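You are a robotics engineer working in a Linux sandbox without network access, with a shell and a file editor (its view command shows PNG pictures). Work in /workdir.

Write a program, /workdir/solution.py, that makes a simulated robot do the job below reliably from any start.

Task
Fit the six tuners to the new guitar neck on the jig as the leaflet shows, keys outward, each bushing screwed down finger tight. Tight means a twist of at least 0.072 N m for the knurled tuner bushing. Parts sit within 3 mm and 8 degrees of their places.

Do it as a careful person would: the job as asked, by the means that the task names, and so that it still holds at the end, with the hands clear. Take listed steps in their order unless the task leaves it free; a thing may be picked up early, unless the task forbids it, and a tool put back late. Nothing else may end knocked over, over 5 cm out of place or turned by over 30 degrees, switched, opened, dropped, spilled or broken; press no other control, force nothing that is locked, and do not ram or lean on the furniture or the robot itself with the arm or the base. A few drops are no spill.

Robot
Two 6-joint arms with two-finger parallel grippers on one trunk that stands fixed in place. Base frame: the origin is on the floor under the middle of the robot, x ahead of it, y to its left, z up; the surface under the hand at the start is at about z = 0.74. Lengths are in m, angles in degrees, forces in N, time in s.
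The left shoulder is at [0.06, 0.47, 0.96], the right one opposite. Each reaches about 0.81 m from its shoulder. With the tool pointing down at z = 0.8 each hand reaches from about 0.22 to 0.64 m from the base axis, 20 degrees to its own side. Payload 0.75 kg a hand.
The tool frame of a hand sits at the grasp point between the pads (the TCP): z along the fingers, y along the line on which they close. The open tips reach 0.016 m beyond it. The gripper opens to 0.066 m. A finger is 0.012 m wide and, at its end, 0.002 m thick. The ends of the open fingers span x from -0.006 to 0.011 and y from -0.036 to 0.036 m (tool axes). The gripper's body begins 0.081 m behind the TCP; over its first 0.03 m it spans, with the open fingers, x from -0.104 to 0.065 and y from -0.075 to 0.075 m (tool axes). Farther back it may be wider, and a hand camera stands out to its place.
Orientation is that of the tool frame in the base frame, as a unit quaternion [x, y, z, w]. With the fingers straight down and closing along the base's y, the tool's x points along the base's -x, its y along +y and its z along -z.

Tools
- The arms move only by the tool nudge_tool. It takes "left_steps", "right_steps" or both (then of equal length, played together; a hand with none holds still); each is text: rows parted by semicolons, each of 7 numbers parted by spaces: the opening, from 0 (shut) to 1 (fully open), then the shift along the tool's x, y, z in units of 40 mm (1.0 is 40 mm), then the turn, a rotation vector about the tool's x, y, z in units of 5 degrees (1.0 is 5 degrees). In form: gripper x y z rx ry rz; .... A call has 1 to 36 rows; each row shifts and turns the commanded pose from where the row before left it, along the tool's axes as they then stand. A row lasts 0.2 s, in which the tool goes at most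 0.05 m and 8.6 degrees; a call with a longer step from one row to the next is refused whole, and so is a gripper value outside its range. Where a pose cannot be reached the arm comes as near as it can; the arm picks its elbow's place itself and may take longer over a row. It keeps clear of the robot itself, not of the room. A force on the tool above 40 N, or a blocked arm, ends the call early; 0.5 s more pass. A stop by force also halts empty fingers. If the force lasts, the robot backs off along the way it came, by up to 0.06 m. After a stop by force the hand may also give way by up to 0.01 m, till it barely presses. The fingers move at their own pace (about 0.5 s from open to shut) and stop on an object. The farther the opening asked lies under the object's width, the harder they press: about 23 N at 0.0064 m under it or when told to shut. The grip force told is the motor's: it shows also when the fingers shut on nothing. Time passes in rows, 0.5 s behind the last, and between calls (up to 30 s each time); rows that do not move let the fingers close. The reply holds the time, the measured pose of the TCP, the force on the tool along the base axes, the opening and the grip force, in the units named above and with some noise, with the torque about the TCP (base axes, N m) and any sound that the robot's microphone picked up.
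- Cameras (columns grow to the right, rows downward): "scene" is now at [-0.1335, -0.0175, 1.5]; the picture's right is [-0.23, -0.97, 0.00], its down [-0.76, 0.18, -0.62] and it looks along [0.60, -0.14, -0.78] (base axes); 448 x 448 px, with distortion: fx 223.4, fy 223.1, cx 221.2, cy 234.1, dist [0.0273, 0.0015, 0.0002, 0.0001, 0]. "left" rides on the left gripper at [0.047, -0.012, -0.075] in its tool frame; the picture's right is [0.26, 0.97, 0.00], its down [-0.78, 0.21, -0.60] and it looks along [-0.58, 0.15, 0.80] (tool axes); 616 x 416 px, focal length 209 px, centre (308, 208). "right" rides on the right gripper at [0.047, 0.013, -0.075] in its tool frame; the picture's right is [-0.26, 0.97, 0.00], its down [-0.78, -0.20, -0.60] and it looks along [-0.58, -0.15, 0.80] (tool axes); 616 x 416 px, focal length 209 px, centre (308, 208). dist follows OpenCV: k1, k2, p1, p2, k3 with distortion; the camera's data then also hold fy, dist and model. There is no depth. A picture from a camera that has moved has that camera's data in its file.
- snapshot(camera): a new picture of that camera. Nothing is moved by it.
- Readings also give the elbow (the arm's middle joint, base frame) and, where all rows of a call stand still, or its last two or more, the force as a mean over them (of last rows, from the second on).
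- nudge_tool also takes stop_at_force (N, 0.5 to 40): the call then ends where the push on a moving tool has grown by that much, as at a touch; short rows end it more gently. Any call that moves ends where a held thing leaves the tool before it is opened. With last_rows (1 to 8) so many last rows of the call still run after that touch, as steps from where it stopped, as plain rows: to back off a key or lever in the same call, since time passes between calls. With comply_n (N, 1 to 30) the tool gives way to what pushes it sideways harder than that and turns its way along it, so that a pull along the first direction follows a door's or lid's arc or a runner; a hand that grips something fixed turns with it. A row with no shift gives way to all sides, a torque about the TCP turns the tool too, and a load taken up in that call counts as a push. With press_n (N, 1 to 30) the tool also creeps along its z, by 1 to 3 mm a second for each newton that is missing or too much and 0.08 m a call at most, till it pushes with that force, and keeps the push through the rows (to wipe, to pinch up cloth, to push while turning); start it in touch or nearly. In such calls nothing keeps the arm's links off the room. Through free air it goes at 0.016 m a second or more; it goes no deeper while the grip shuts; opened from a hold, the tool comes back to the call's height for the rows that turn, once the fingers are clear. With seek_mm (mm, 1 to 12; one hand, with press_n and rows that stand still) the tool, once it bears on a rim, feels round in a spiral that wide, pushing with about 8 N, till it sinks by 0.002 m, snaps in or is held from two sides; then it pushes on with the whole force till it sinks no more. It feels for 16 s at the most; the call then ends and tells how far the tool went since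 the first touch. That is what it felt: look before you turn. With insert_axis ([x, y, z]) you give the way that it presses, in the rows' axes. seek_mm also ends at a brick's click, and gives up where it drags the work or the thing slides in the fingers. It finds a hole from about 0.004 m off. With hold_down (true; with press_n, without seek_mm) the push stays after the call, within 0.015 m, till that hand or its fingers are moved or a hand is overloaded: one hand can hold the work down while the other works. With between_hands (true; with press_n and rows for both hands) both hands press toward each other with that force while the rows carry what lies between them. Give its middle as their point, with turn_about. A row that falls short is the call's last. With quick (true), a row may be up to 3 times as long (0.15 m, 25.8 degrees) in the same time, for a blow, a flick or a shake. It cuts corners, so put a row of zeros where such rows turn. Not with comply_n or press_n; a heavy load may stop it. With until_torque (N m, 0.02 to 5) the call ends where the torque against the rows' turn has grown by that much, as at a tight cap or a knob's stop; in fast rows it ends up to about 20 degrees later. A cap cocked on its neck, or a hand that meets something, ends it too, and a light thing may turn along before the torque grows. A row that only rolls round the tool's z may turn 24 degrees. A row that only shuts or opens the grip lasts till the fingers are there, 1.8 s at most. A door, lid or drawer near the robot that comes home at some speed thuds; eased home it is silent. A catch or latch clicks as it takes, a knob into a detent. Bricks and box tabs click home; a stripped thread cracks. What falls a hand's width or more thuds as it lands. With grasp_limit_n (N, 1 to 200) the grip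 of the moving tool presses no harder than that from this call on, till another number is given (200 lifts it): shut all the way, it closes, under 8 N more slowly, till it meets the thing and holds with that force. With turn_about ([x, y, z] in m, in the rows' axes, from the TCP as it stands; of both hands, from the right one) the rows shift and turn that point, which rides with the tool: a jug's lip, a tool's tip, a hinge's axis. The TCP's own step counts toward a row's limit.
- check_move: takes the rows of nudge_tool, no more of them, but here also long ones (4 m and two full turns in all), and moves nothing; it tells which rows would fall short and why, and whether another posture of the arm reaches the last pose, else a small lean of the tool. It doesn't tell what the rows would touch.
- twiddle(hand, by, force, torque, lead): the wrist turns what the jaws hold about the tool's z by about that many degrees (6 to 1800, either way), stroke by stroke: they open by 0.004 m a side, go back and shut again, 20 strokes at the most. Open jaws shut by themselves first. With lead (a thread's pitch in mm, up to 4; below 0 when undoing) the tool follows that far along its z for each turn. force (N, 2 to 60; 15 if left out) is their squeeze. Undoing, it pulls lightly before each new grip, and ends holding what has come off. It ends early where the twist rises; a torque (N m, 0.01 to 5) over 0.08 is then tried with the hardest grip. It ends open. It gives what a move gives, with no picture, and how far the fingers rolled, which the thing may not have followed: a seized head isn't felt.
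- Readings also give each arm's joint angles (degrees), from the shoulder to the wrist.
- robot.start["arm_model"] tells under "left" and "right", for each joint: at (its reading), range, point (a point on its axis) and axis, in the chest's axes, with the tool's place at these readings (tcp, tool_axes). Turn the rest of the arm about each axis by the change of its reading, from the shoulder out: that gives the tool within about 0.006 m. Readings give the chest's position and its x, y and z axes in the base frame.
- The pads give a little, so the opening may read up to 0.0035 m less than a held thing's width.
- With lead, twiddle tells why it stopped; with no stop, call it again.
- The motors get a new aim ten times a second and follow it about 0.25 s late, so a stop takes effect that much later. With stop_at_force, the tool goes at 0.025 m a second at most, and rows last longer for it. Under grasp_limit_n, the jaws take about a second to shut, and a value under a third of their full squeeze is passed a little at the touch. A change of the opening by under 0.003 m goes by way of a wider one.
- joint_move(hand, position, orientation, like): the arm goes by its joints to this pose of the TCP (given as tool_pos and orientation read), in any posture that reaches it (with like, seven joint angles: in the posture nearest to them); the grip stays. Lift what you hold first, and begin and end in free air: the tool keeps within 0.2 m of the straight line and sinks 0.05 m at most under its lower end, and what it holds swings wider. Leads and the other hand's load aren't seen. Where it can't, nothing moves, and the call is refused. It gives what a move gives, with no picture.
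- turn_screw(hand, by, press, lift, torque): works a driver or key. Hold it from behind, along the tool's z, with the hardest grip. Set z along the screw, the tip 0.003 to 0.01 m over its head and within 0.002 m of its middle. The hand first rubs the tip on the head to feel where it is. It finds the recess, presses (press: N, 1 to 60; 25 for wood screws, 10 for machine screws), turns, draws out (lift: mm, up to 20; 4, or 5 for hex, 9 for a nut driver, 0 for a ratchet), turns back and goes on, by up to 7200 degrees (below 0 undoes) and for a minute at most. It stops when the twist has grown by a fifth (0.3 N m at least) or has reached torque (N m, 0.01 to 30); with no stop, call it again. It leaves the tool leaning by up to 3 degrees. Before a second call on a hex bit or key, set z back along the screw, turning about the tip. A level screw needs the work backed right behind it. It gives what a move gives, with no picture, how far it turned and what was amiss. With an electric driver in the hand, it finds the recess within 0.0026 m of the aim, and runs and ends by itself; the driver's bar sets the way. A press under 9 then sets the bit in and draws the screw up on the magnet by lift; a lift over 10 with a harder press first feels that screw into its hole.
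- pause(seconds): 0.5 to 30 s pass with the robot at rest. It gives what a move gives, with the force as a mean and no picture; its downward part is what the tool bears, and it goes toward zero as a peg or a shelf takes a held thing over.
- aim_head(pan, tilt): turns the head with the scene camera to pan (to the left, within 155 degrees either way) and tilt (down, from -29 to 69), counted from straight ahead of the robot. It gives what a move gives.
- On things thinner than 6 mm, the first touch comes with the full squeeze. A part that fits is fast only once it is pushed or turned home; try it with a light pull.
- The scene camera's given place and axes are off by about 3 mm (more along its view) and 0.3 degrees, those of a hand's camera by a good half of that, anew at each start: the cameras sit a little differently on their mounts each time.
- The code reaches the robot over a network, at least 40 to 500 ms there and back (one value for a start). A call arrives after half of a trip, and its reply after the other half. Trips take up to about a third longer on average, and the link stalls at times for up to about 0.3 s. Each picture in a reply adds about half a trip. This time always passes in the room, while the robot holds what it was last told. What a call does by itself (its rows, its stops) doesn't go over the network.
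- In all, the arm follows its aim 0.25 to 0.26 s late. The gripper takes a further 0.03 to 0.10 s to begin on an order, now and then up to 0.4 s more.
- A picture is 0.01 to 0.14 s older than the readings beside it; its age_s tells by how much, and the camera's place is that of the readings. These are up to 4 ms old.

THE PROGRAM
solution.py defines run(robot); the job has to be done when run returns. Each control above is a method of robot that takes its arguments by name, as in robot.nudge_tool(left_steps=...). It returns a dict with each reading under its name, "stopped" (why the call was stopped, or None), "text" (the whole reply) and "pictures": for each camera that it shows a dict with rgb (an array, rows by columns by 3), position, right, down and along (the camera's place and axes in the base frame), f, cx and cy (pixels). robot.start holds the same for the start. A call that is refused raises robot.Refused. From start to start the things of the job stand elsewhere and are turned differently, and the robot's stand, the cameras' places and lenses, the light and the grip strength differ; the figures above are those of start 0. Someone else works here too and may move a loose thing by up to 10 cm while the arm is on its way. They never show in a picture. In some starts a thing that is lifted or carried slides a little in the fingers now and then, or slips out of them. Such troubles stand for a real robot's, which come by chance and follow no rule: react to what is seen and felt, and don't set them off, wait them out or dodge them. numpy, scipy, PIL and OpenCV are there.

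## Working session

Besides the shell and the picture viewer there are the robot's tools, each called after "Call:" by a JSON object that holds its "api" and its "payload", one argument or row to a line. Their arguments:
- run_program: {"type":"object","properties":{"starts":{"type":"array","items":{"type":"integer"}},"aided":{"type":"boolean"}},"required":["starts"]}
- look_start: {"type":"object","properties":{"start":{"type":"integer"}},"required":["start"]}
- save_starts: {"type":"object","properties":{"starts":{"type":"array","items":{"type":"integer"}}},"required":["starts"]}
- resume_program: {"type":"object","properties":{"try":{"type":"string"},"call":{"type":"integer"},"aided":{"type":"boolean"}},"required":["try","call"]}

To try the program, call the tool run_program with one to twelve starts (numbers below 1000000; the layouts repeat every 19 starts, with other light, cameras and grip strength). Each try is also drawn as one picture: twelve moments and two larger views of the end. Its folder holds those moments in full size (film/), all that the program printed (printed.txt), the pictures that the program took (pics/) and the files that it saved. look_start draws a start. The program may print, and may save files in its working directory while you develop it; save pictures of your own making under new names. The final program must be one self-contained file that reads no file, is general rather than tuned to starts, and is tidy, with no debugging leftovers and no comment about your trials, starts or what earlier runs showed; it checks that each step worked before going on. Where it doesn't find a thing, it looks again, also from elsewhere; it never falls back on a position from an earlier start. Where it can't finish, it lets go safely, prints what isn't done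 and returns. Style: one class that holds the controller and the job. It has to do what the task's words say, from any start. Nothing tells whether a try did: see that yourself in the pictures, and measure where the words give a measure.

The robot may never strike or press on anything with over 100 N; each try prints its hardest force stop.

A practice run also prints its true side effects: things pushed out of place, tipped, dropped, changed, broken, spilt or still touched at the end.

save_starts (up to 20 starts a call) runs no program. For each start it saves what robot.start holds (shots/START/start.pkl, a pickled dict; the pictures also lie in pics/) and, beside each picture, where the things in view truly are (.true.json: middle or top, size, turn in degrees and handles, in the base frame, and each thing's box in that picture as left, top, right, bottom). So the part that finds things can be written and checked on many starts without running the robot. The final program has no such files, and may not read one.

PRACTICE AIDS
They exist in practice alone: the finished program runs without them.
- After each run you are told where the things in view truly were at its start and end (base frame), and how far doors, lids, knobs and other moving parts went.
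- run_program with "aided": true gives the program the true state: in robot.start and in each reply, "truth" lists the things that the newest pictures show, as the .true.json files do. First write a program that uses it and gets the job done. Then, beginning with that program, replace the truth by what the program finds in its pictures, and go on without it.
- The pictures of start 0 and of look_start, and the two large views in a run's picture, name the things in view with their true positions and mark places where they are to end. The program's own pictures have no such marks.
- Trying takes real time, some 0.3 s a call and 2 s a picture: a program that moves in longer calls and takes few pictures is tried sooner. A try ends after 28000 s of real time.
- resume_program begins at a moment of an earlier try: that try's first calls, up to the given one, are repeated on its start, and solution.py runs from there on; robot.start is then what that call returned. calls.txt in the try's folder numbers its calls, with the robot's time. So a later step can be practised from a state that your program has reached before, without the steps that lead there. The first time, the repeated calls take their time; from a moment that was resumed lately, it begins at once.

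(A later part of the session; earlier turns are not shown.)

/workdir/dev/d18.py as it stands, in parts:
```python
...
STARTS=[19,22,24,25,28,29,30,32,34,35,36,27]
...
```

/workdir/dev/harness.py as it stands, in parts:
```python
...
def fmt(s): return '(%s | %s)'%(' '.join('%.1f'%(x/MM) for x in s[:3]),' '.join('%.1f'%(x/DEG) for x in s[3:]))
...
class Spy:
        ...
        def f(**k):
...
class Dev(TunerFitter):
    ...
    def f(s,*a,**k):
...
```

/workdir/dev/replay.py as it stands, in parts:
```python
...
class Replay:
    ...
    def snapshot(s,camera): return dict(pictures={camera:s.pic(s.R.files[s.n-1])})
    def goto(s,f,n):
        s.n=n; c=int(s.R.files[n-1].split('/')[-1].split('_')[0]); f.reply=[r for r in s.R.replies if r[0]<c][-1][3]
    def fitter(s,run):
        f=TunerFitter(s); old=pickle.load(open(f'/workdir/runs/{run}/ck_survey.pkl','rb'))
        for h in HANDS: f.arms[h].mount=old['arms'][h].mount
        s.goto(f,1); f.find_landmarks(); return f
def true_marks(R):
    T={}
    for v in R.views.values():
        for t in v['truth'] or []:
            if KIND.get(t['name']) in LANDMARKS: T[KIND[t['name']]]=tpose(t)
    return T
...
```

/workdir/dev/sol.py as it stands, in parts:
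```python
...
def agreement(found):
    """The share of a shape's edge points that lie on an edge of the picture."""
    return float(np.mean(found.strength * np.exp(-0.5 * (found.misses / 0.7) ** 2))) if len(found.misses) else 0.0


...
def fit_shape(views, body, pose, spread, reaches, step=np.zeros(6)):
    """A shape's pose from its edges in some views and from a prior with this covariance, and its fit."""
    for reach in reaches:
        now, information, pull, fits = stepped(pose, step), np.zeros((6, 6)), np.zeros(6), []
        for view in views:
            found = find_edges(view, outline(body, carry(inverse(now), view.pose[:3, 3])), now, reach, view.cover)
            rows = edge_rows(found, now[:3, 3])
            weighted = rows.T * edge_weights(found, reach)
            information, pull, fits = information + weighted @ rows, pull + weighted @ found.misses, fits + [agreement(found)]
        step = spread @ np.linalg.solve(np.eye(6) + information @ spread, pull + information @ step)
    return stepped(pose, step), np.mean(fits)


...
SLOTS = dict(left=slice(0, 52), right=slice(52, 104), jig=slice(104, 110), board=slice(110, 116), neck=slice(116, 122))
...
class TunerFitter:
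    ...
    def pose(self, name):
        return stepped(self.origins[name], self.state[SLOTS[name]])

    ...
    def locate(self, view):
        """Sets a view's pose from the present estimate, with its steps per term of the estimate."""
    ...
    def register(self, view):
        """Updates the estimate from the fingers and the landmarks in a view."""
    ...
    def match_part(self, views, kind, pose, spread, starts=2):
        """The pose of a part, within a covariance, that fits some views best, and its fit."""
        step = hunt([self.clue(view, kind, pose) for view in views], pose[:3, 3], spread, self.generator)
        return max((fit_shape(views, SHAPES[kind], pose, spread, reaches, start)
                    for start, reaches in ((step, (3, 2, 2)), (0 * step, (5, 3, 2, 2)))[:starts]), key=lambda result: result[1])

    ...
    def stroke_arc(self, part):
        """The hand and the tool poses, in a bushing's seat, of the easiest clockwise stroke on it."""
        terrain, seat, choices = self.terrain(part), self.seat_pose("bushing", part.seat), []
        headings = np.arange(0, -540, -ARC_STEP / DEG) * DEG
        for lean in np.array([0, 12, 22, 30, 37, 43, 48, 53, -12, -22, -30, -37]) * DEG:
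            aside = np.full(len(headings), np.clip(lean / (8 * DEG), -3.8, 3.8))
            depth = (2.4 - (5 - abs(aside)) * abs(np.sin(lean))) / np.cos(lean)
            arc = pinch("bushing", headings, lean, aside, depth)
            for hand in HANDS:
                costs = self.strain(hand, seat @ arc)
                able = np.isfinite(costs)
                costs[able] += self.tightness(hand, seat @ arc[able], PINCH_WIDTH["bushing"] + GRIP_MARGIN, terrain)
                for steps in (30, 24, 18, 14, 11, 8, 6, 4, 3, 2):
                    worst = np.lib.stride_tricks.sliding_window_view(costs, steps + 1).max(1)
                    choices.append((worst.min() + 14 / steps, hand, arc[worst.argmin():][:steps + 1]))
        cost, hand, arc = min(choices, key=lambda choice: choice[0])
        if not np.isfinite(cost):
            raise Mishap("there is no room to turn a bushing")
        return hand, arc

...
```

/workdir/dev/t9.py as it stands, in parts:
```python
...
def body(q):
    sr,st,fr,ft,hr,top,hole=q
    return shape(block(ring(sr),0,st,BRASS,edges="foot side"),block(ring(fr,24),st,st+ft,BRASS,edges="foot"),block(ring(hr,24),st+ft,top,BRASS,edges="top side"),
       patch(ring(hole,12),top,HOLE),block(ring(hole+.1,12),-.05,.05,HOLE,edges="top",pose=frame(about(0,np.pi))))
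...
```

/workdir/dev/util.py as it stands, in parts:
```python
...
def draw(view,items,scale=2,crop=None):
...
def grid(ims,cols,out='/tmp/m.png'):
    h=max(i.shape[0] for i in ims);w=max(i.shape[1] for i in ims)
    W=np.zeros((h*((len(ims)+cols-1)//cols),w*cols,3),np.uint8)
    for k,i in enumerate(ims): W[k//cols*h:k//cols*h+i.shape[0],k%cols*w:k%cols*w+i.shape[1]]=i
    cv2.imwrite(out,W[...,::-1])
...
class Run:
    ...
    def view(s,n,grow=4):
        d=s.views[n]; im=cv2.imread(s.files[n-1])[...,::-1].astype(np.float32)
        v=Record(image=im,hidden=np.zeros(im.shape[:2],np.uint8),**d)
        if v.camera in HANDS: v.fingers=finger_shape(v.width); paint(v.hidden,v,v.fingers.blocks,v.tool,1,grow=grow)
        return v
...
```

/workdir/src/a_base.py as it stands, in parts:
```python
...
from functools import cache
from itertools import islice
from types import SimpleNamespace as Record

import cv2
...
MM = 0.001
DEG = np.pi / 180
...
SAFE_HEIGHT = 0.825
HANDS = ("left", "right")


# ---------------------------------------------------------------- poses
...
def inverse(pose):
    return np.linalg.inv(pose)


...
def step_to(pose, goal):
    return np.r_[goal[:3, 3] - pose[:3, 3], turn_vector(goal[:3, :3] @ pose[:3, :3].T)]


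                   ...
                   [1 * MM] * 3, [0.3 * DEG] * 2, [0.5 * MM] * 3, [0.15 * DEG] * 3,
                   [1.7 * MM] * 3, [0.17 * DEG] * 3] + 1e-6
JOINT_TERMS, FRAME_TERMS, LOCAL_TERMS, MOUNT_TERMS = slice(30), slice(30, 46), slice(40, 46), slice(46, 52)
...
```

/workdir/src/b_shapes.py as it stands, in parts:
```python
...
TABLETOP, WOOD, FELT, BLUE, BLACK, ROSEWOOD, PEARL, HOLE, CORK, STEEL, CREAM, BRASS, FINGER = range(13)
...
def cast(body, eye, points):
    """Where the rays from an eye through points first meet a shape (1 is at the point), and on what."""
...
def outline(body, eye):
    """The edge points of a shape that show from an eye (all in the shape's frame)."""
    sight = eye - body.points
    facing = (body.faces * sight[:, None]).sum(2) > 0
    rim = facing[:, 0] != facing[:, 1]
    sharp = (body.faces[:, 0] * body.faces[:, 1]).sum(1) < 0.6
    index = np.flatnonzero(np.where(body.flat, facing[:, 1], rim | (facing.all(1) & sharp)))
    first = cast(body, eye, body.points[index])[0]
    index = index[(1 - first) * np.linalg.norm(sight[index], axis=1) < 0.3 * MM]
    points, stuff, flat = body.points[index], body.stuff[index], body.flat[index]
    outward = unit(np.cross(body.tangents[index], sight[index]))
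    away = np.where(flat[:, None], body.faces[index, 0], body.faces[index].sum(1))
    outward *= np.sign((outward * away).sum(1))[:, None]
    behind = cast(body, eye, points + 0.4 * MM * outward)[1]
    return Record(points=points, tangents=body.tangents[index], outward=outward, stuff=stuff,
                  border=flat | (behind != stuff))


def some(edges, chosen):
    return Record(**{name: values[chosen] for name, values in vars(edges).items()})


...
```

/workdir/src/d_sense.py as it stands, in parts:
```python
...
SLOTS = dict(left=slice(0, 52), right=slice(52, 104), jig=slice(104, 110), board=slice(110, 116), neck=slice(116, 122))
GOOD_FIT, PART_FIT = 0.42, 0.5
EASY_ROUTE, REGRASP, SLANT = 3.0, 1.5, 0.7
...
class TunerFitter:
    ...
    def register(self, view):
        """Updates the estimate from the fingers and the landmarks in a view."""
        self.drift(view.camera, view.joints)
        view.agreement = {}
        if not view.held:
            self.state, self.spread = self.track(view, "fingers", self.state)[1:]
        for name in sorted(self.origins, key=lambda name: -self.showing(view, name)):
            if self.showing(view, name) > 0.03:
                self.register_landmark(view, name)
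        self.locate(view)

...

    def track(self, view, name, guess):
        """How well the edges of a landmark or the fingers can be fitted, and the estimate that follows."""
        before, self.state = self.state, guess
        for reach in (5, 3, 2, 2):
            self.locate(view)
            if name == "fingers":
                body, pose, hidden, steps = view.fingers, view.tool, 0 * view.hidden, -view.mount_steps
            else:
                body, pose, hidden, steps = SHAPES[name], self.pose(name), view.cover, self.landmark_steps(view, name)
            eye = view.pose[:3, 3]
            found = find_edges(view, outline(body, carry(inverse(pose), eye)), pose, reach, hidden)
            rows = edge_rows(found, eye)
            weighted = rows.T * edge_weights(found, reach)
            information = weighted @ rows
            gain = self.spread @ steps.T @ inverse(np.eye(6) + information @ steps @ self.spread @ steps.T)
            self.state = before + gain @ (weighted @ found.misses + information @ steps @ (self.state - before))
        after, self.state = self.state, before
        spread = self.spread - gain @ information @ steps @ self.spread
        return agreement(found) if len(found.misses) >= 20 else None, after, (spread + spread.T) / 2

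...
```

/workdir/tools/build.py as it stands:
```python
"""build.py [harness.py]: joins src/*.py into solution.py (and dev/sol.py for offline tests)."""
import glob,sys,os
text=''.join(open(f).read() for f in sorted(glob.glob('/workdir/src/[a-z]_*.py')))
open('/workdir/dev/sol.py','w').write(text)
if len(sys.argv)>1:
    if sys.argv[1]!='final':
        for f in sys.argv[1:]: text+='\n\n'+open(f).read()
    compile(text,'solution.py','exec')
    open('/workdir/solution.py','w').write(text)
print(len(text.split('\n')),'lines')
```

View /tmp/m.png

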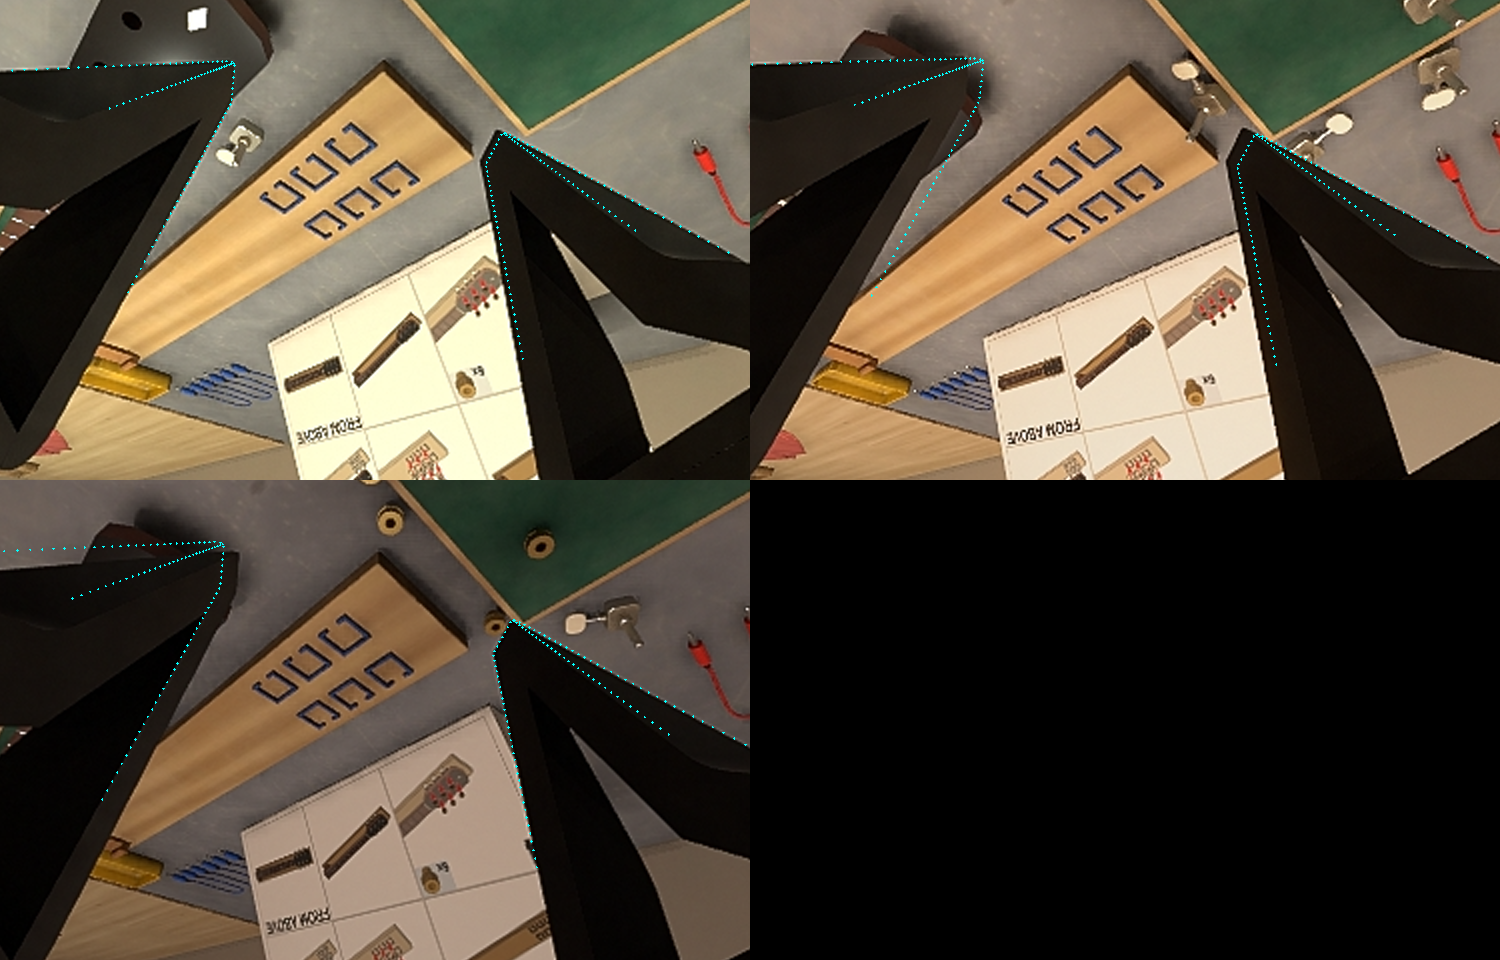

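```bash
cd /workdir && python - <<'E'
import re
p='src/d_sense.py'; s=open(p).read()
s=s.replace('''        if not view.held:
            self.state, self.spread = self.track(view, "fingers", self.state)[1:]
''','''        if not view.held:
            fit, *estimate = max((self.track(view, "fingers", self.state, reaches) for reaches in (NEAR, (14, 9, *NEAR))), key=first)
            view.agreement["fingers"] = fit
            if fit > FINGER_FIT:
                self.state, self.spread = estimate
''')
s=s.replace('def track(self, view, name, guess):','def track(self, view, name, guess, reaches=NEAR):').replace('for reach in (5, 3, 2, 2):\n            self.locate','for reach in reaches:\n            self.locate')
s=s.replace('GOOD_FIT, PART_FIT = 0.42, 0.5','GOOD_FIT, PART_FIT, FINGER_FIT = 0.42, 0.5, 0.6\nNEAR = (5, 3, 2, 2)')
open(p,'w').write(s)
p='src/a_base.py'; s=open(p).read()
s=s.replace('from itertools import islice\n','from itertools import islice\nfrom operator import itemgetter\n')
s=s.replace('HANDS = ("left", "right")\n','HANDS = ("left", "right")\nfirst, second = itemgetter(0), itemgetter(1)\n')
open(p,'w').write(s)
E
grep -n "\bfirst\b" src/*.py | wc -l; cd dev; python - <<'E'
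from util import *
for k in (19,22,24):
    R=Run(f'018_start{k}'); print([r[3]['left_width'] for r in R.replies[:14]])
E
```

```text
25
[0.066, 0.066, 0.066, 0.066, 0.066, 0.066, 0.066, 0.066, 0.066, 0.066, 0.066, 0.066, 0.066, 0.066]
[0.0661, 0.0661, 0.0661, 0.0661, 0.0661, 0.0661, 0.0661, 0.0661, 0.0661, 0.0661, 0.0661, 0.0661, 0.0661, 0.0661]
[0.066, 0.066, 0.066, 0.066, 0.066, 0.066, 0.066, 0.066, 0.066, 0.066, 0.066, 0.066, 0.066, 0.066]
```

```bash
cd /workdir && sed -i 's/^first, second = itemgetter/FIRST, SECOND = itemgetter/' src/a_base.py && sed -i 's/key=first)/key=FIRST)/; s/key=lambda result: result\[1\]/key=SECOND/; s/key=lambda choice: choice\[0\]/key=FIRST/' src/*.py && python tools/build.py && cd dev && cat > t14.py <<'E'
from replay import *
from d18 import STARTS
for k in STARTS[int(sys.argv[1])::2]:
    run=f'018_start{k}'; r=Replay(run); f=r.fitter(run); T=true_marks(r.R); o=[]; inn=[]; low=[]
    for n in range(2,len(r.R.views)+1):
        r.goto(f,n); v=f.snapshot(r.R.views[n]['camera']); p=v.pose.copy(); f.register(v)
        o.append(v.agreement['fingers']); low+=[(n,m[0],round(a,2)) for m,a in v.agreement.items() if a<.55]
        if n>11: inn.append(np.linalg.norm(step_to(p,v.pose).reshape(2,3),axis=1)/[MM,DEG])
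    G=f.pose('jig')@inverse(T['jig'])
    print(k,'fing',np.round(o[:1]+o[4:5]+[min(o)],2),*[fmt(f.state[SLOTS[h]][MOUNT_TERMS]) for h in HANDS],'\n   innov',np.mean(inn,0).round(2),np.max(inn,0).round(2),*[np.round(step_to(G@T[m],f.pose(m))[[0,1,5]]/[MM,MM,DEG],1) for m in('board','neck')],low,flush=True)
E
(OMP_NUM_THREADS=1 python t14.py 0 > /tmp/a0 & OMP_NUM_THREADS=1 python t14.py 1 > /tmp/a1; wait); cat /tmp/a0 /tmp/a1
```

```text
1574 lines
19 fing [0.85 0.81 0.75] (2.0 0.5 -5.9 mm | 0.10 0.02 -0.13 deg) (-0.4 1.4 3.7 mm | 0.04 0.03 0.21 deg) 
   innov [0.8  0.13] [1.63 0.41] [-0.3 -0.7  0.1] [ 0.1 -0.3  0.4] []
24 fing [0.83 0.73 0.65] (2.1 -0.4 -3.5 mm | -0.02 -0.06 -0.15 deg) (-3.6 1.5 4.7 mm | 0.17 -0.03 0.18 deg) 
   innov [0.55 0.12] [1.33 0.28] [ 0.  -0.2  0.1] [ 0.7 -1.7 -0.4] []
28 fing [0.82 0.8  0.64] (-0.8 -0.2 0.7 mm | -0.24 -0.01 -0.23 deg) (1.9 0.7 0.9 mm | -0.02 -0.03 0.11 deg) 
   innov [0.92 0.2 ] [3.73 0.46] [-0.  -0.1  0. ] [-3.7 -2.1  1.2] []
30 fing [0.9  0.86 0.75] (-0.8 -0.5 -0.5 mm | -0.17 0.09 -0.26 deg) (0.0 1.1 0.2 mm | 0.01 0.12 0.07 deg) 
   innov [0.47 0.11] [1.09 0.27] [-0.1 -0.8  0.1] [ 0.9 -1.5  0.1] []
34 fing [0.85 0.77 0.72] (0.6 2.2 -1.8 mm | -0.38 -0.23 -0.20 deg) (1.4 0.9 -0.0 mm | 0.09 0.05 -0.08 deg) 
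   innov [0.76 0.12] [1.43 0.26] [-0.2 -0.7  0.1] [-0.2 -1.6  0.2] []
36 fing [0.86 0.41 0.41] (2.1 -2.3 -0.7 mm | 0.14 -0.08 -0.04 deg) (-1.7 -0.6 3.3 mm | 0.14 -0.35 0.19 deg) 
   innov [0.78 0.12] [1.9  0.35] [-0.1 -0.7  0.1] [-0.4 -1.4 -0.3] [(6, 'f', 0.41)]
22 fing [0.39 0.75 0.36] (0.2 -1.2 -2.1 mm | -0.10 -0.05 -0.24 deg) (0.2 0.3 0.6 mm | 0.00 0.04 -0.02 deg) 
   innov [0.63 0.12] [1.49 0.21] [-0.  -0.6  0.1] [ 0.8 -1.1  0.1] [(2, 'f', 0.39), (3, 'f', 0.37), (4, 'f', 0.42), (5, 'f', 0.42), (12, 'f', 0.36), (13, 'f', 0.38)]
25 fing [0.86 0.81 0.75] (-0.8 -2.0 0.3 mm | -0.21 -0.14 -0.21 deg) (-0.3 2.2 1.8 mm | 0.08 -0.01 0.12 deg) 
   innov [0.46 0.13] [1.59 0.36] [-0.  -0.4  0.1] [-0.  -1.3  0.3] []
29 fing [0.71 0.76 0.68] (1.1 0.9 0.0 mm | -0.10 -0.12 -0.23 deg) (2.4 -0.4 -0.7 mm | 0.09 0.02 0.30 deg) 
   innov [1.02 0.14] [2.09 0.55] [ 0.2 -0.1  0. ] [-1.4  0.6  0.5] []
32 fing [0.76 0.78 0.55] (1.8 -0.7 -3.0 mm | -0.00 0.03 -0.12 deg) (1.4 0.3 0.8 mm | -0.01 0.00 0.10 deg) 
   innov [0.63 0.16] [1.83 0.36] [ 0.  -0.5  0.1] [ 1.1 -1.4  0.9] []
35 fing [0.8  0.76 0.74] (1.3 -0.5 -0.3 mm | -0.42 -0.05 0.04 deg) (-0.2 -1.4 1.4 mm | 0.10 -0.15 0.17 deg) 
   innov [0.64 0.16] [2.42 0.51] [ 0.3 -1.  -0.3] [-1.6 -1.   0.5] [(21, 'n', 0.15), (31, 'j', 0.55)]
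27 fing [0.82 0.74 0.7 ] (-0.0 1.0 1.2 mm | -0.40 -0.01 -0.17 deg) (-0.3 -0.9 1.5 mm | 0.31 0.21 0.11 deg) 
   innov [0.78 0.14] [1.65 0.4 ] [ 0.2  1.9 -0.1] [-4.1  1.3 -0. ] []
```

```bash
cd /workdir && python - <<'E'
p='src/a_base.py'; s=open(p).read()
s=s.replace("[1.7 * MM] * 3, [0.17 * DEG] * 3] + 1e-6","np.array([2.2, 1.6, 3]) * MM, [0.2 * DEG] * 3] + 1e-6")
open(p,'w').write(s)
E
python tools/build.py; cd dev; cat > t15.py <<'E'
from replay import *
ims=[]
for k,n in ((22,2),(36,6)):
    run=f'018_start{k}'; r=Replay(run); f=r.fitter(run)
    r.goto(f,n); v=f.snapshot(r.R.views[n]['camera']); a=draw(v,[(v.fingers,v.tool,(0,255,255))],2)[220:700,250:1000]
    fit,f.state,_=f.track(v,'fingers',f.state,(14,9,*NEAR)); f.locate(v); print(fit,fmt(f.state[SLOTS[v.camera]][MOUNT_TERMS]))
    ims+=[a,draw(v,[(v.fingers,v.tool,(0,255,255))],2)[220:700,250:1000]]
grid(ims,2)
E
python t15.py
```

```text
1574 lines
0.38618492839546387 (1.1 -0.6 0.3 mm | 0.01 -0.07 -0.10 deg)
0.4047732993493111 (0.4 -1.0 2.9 mm | 0.04 0.01 -0.17 deg)
```

View /tmp/m.png

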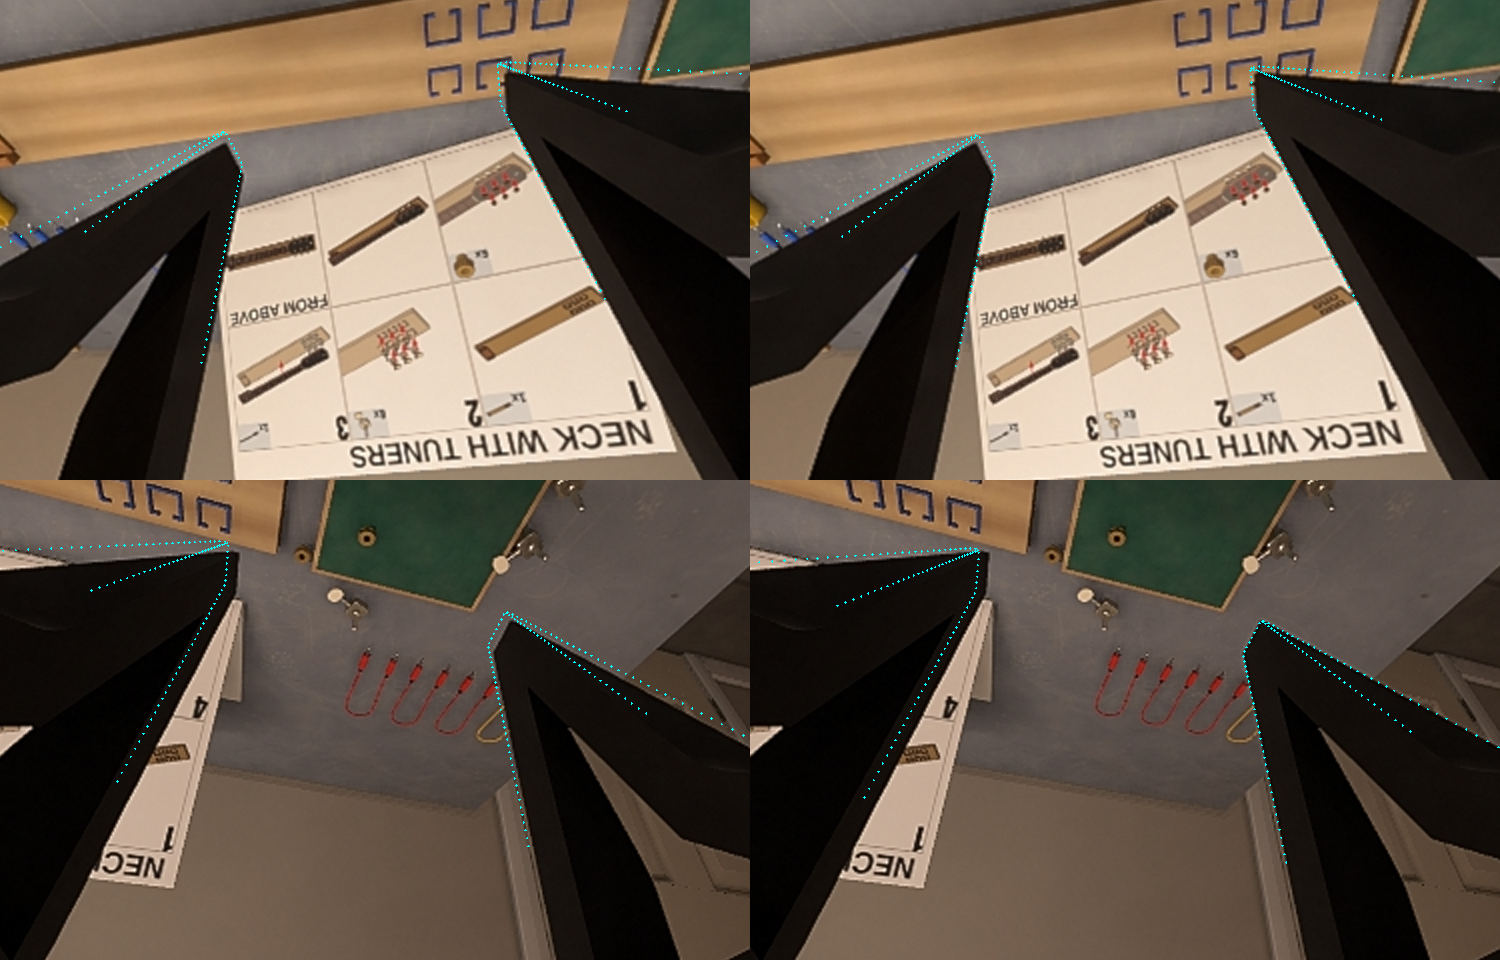

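```bash
cd /workdir && python - <<'E'
p='src/b_shapes.py'; s=open(p).read()
s=s.replace('''    behind = cast(body, eye, points + 0.4 * MM * outward)[1]
    return Record(points=points, tangents=body.tangents[index], outward=outward, stuff=stuff,
                  border=flat | (behind != stuff))
''','''    border = flat | (cast(body, eye, points + 0.4 * MM * outward)[1] != stuff)
    edges = Record(points=points, tangents=body.tangents[index], outward=outward, stuff=stuff, border=border)
    return some(edges, border | (stuff != FINGER))
''')
open(p,'w').write(s)
E
python tools/build.py; cd dev; python t15.py; (OMP_NUM_THREADS=1 python t14.py 0 > /tmp/a0 & OMP_NUM_THREADS=1 python t14.py 1 > /tmp/a1; wait); cat /tmp/a0 /tmp/a1
```

```text
1574 lines
0.9717721922920279 (1.3 -0.2 3.1 mm | 0.03 0.09 0.20 deg)
0.9752168646520062 (2.0 -2.4 -0.6 mm | 0.08 -0.04 -0.04 deg)
19 fing [0.97 0.98 0.77] (1.9 0.4 -5.9 mm | 0.06 0.04 -0.14 deg) (-0.4 1.5 3.8 mm | 0.10 0.05 0.23 deg) 
   innov [0.8  0.13] [1.59 0.39] [-0.3 -0.7  0.1] [ 0.1 -0.3  0.4] []
24 fing [0.95 0.98 0.72] (2.1 -0.5 -3.5 mm | -0.09 -0.05 -0.18 deg) (-3.7 1.6 4.7 mm | 0.23 -0.01 0.20 deg) 
   innov [0.55 0.12] [1.31 0.28] [ 0.  -0.2  0.1] [ 0.7 -1.7 -0.4] []
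28 fing [0.96 0.98 0.74] (-0.8 -0.3 0.7 mm | -0.27 0.01 -0.24 deg) (1.9 1.0 0.9 mm | 0.11 0.04 0.18 deg) 
   innov [0.93 0.2 ] [3.73 0.47] [-0.  -0.1  0. ] [-3.7 -2.1  1.3] []
30 fing [0.97 0.97 0.76] (-0.8 -0.6 -0.5 mm | -0.22 0.11 -0.28 deg) (-0.1 1.3 0.2 mm | 0.11 0.16 0.10 deg) 
   innov [0.47 0.11] [1.11 0.27] [-0.1 -0.8  0.1] [ 0.9 -1.5  0.1] []
34 fing [0.95 0.96 0.74] (0.6 2.2 -1.8 mm | -0.41 -0.21 -0.20 deg) (1.3 1.0 -0.1 mm | 0.14 0.09 -0.07 deg) 
   innov [0.76 0.12] [1.43 0.26] [-0.2 -0.7  0.1] [-0.2 -1.6  0.2] []
36 fing [0.97 0.98 0.88] (2.0 -2.5 -0.7 mm | 0.08 -0.06 -0.06 deg) (-1.8 -0.6 3.3 mm | 0.16 -0.34 0.19 deg) 
   innov [0.78 0.12] [1.95 0.36] [-0.1 -0.7  0.1] [-0.4 -1.4 -0.4] []
22 fing [0.97 0.97 0.89] (0.2 -1.3 -2.1 mm | -0.15 -0.03 -0.25 deg) (1.3 0.1 3.0 mm | 0.15 0.11 0.29 deg) 
   innov [0.65 0.12] [2.1  0.17] [-0.1 -0.6  0.1] [ 0.8 -1.2  0.1] []
25 fing [0.96 0.96 0.94] (-0.9 -2.1 0.3 mm | -0.23 -0.12 -0.21 deg) (-0.4 2.3 1.9 mm | 0.16 -0.00 0.15 deg) 
   innov [0.46 0.13] [1.61 0.37] [-0.  -0.4  0.1] [-0.1 -1.3  0.3] []
29 fing [0.94 0.96 0.84] (1.0 0.8 0.0 mm | -0.16 -0.11 -0.25 deg) (2.3 -0.2 -0.7 mm | 0.17 0.07 0.35 deg) 
   innov [1.02 0.14] [2.06 0.61] [ 0.2 -0.2  0. ] [-1.4  0.6  0.5] []
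32 fing [0.95 0.97 0.55] (1.7 -0.9 -3.0 mm | -0.08 0.06 -0.15 deg) (1.3 0.6 0.8 mm | 0.12 0.02 0.17 deg) 
   innov [0.69 0.18] [1.96 0.49] [ 0.  -0.5  0.1] [ 1.  -1.3  0.7] [(18, 'f', 0.55)]
35 fing [0.93 0.98 0.8 ] (1.3 -0.6 -0.4 mm | -0.46 -0.03 0.03 deg) (-0.2 -1.3 1.4 mm | 0.15 -0.13 0.18 deg) 
   innov [0.64 0.16] [2.41 0.53] [ 0.3 -1.  -0.3] [-1.6 -1.1  0.5] [(21, 'n', 0.16), (31, 'j', 0.53)]
27 fing [0.96 0.95 0.83] (-0.1 0.9 1.2 mm | -0.46 0.01 -0.19 deg) (-0.4 -0.7 1.5 mm | 0.40 0.27 0.14 deg) 
   innov [0.77 0.14] [1.67 0.39] [ 0.2  1.9 -0.1] [-4.1  1.4  0. ] []
```

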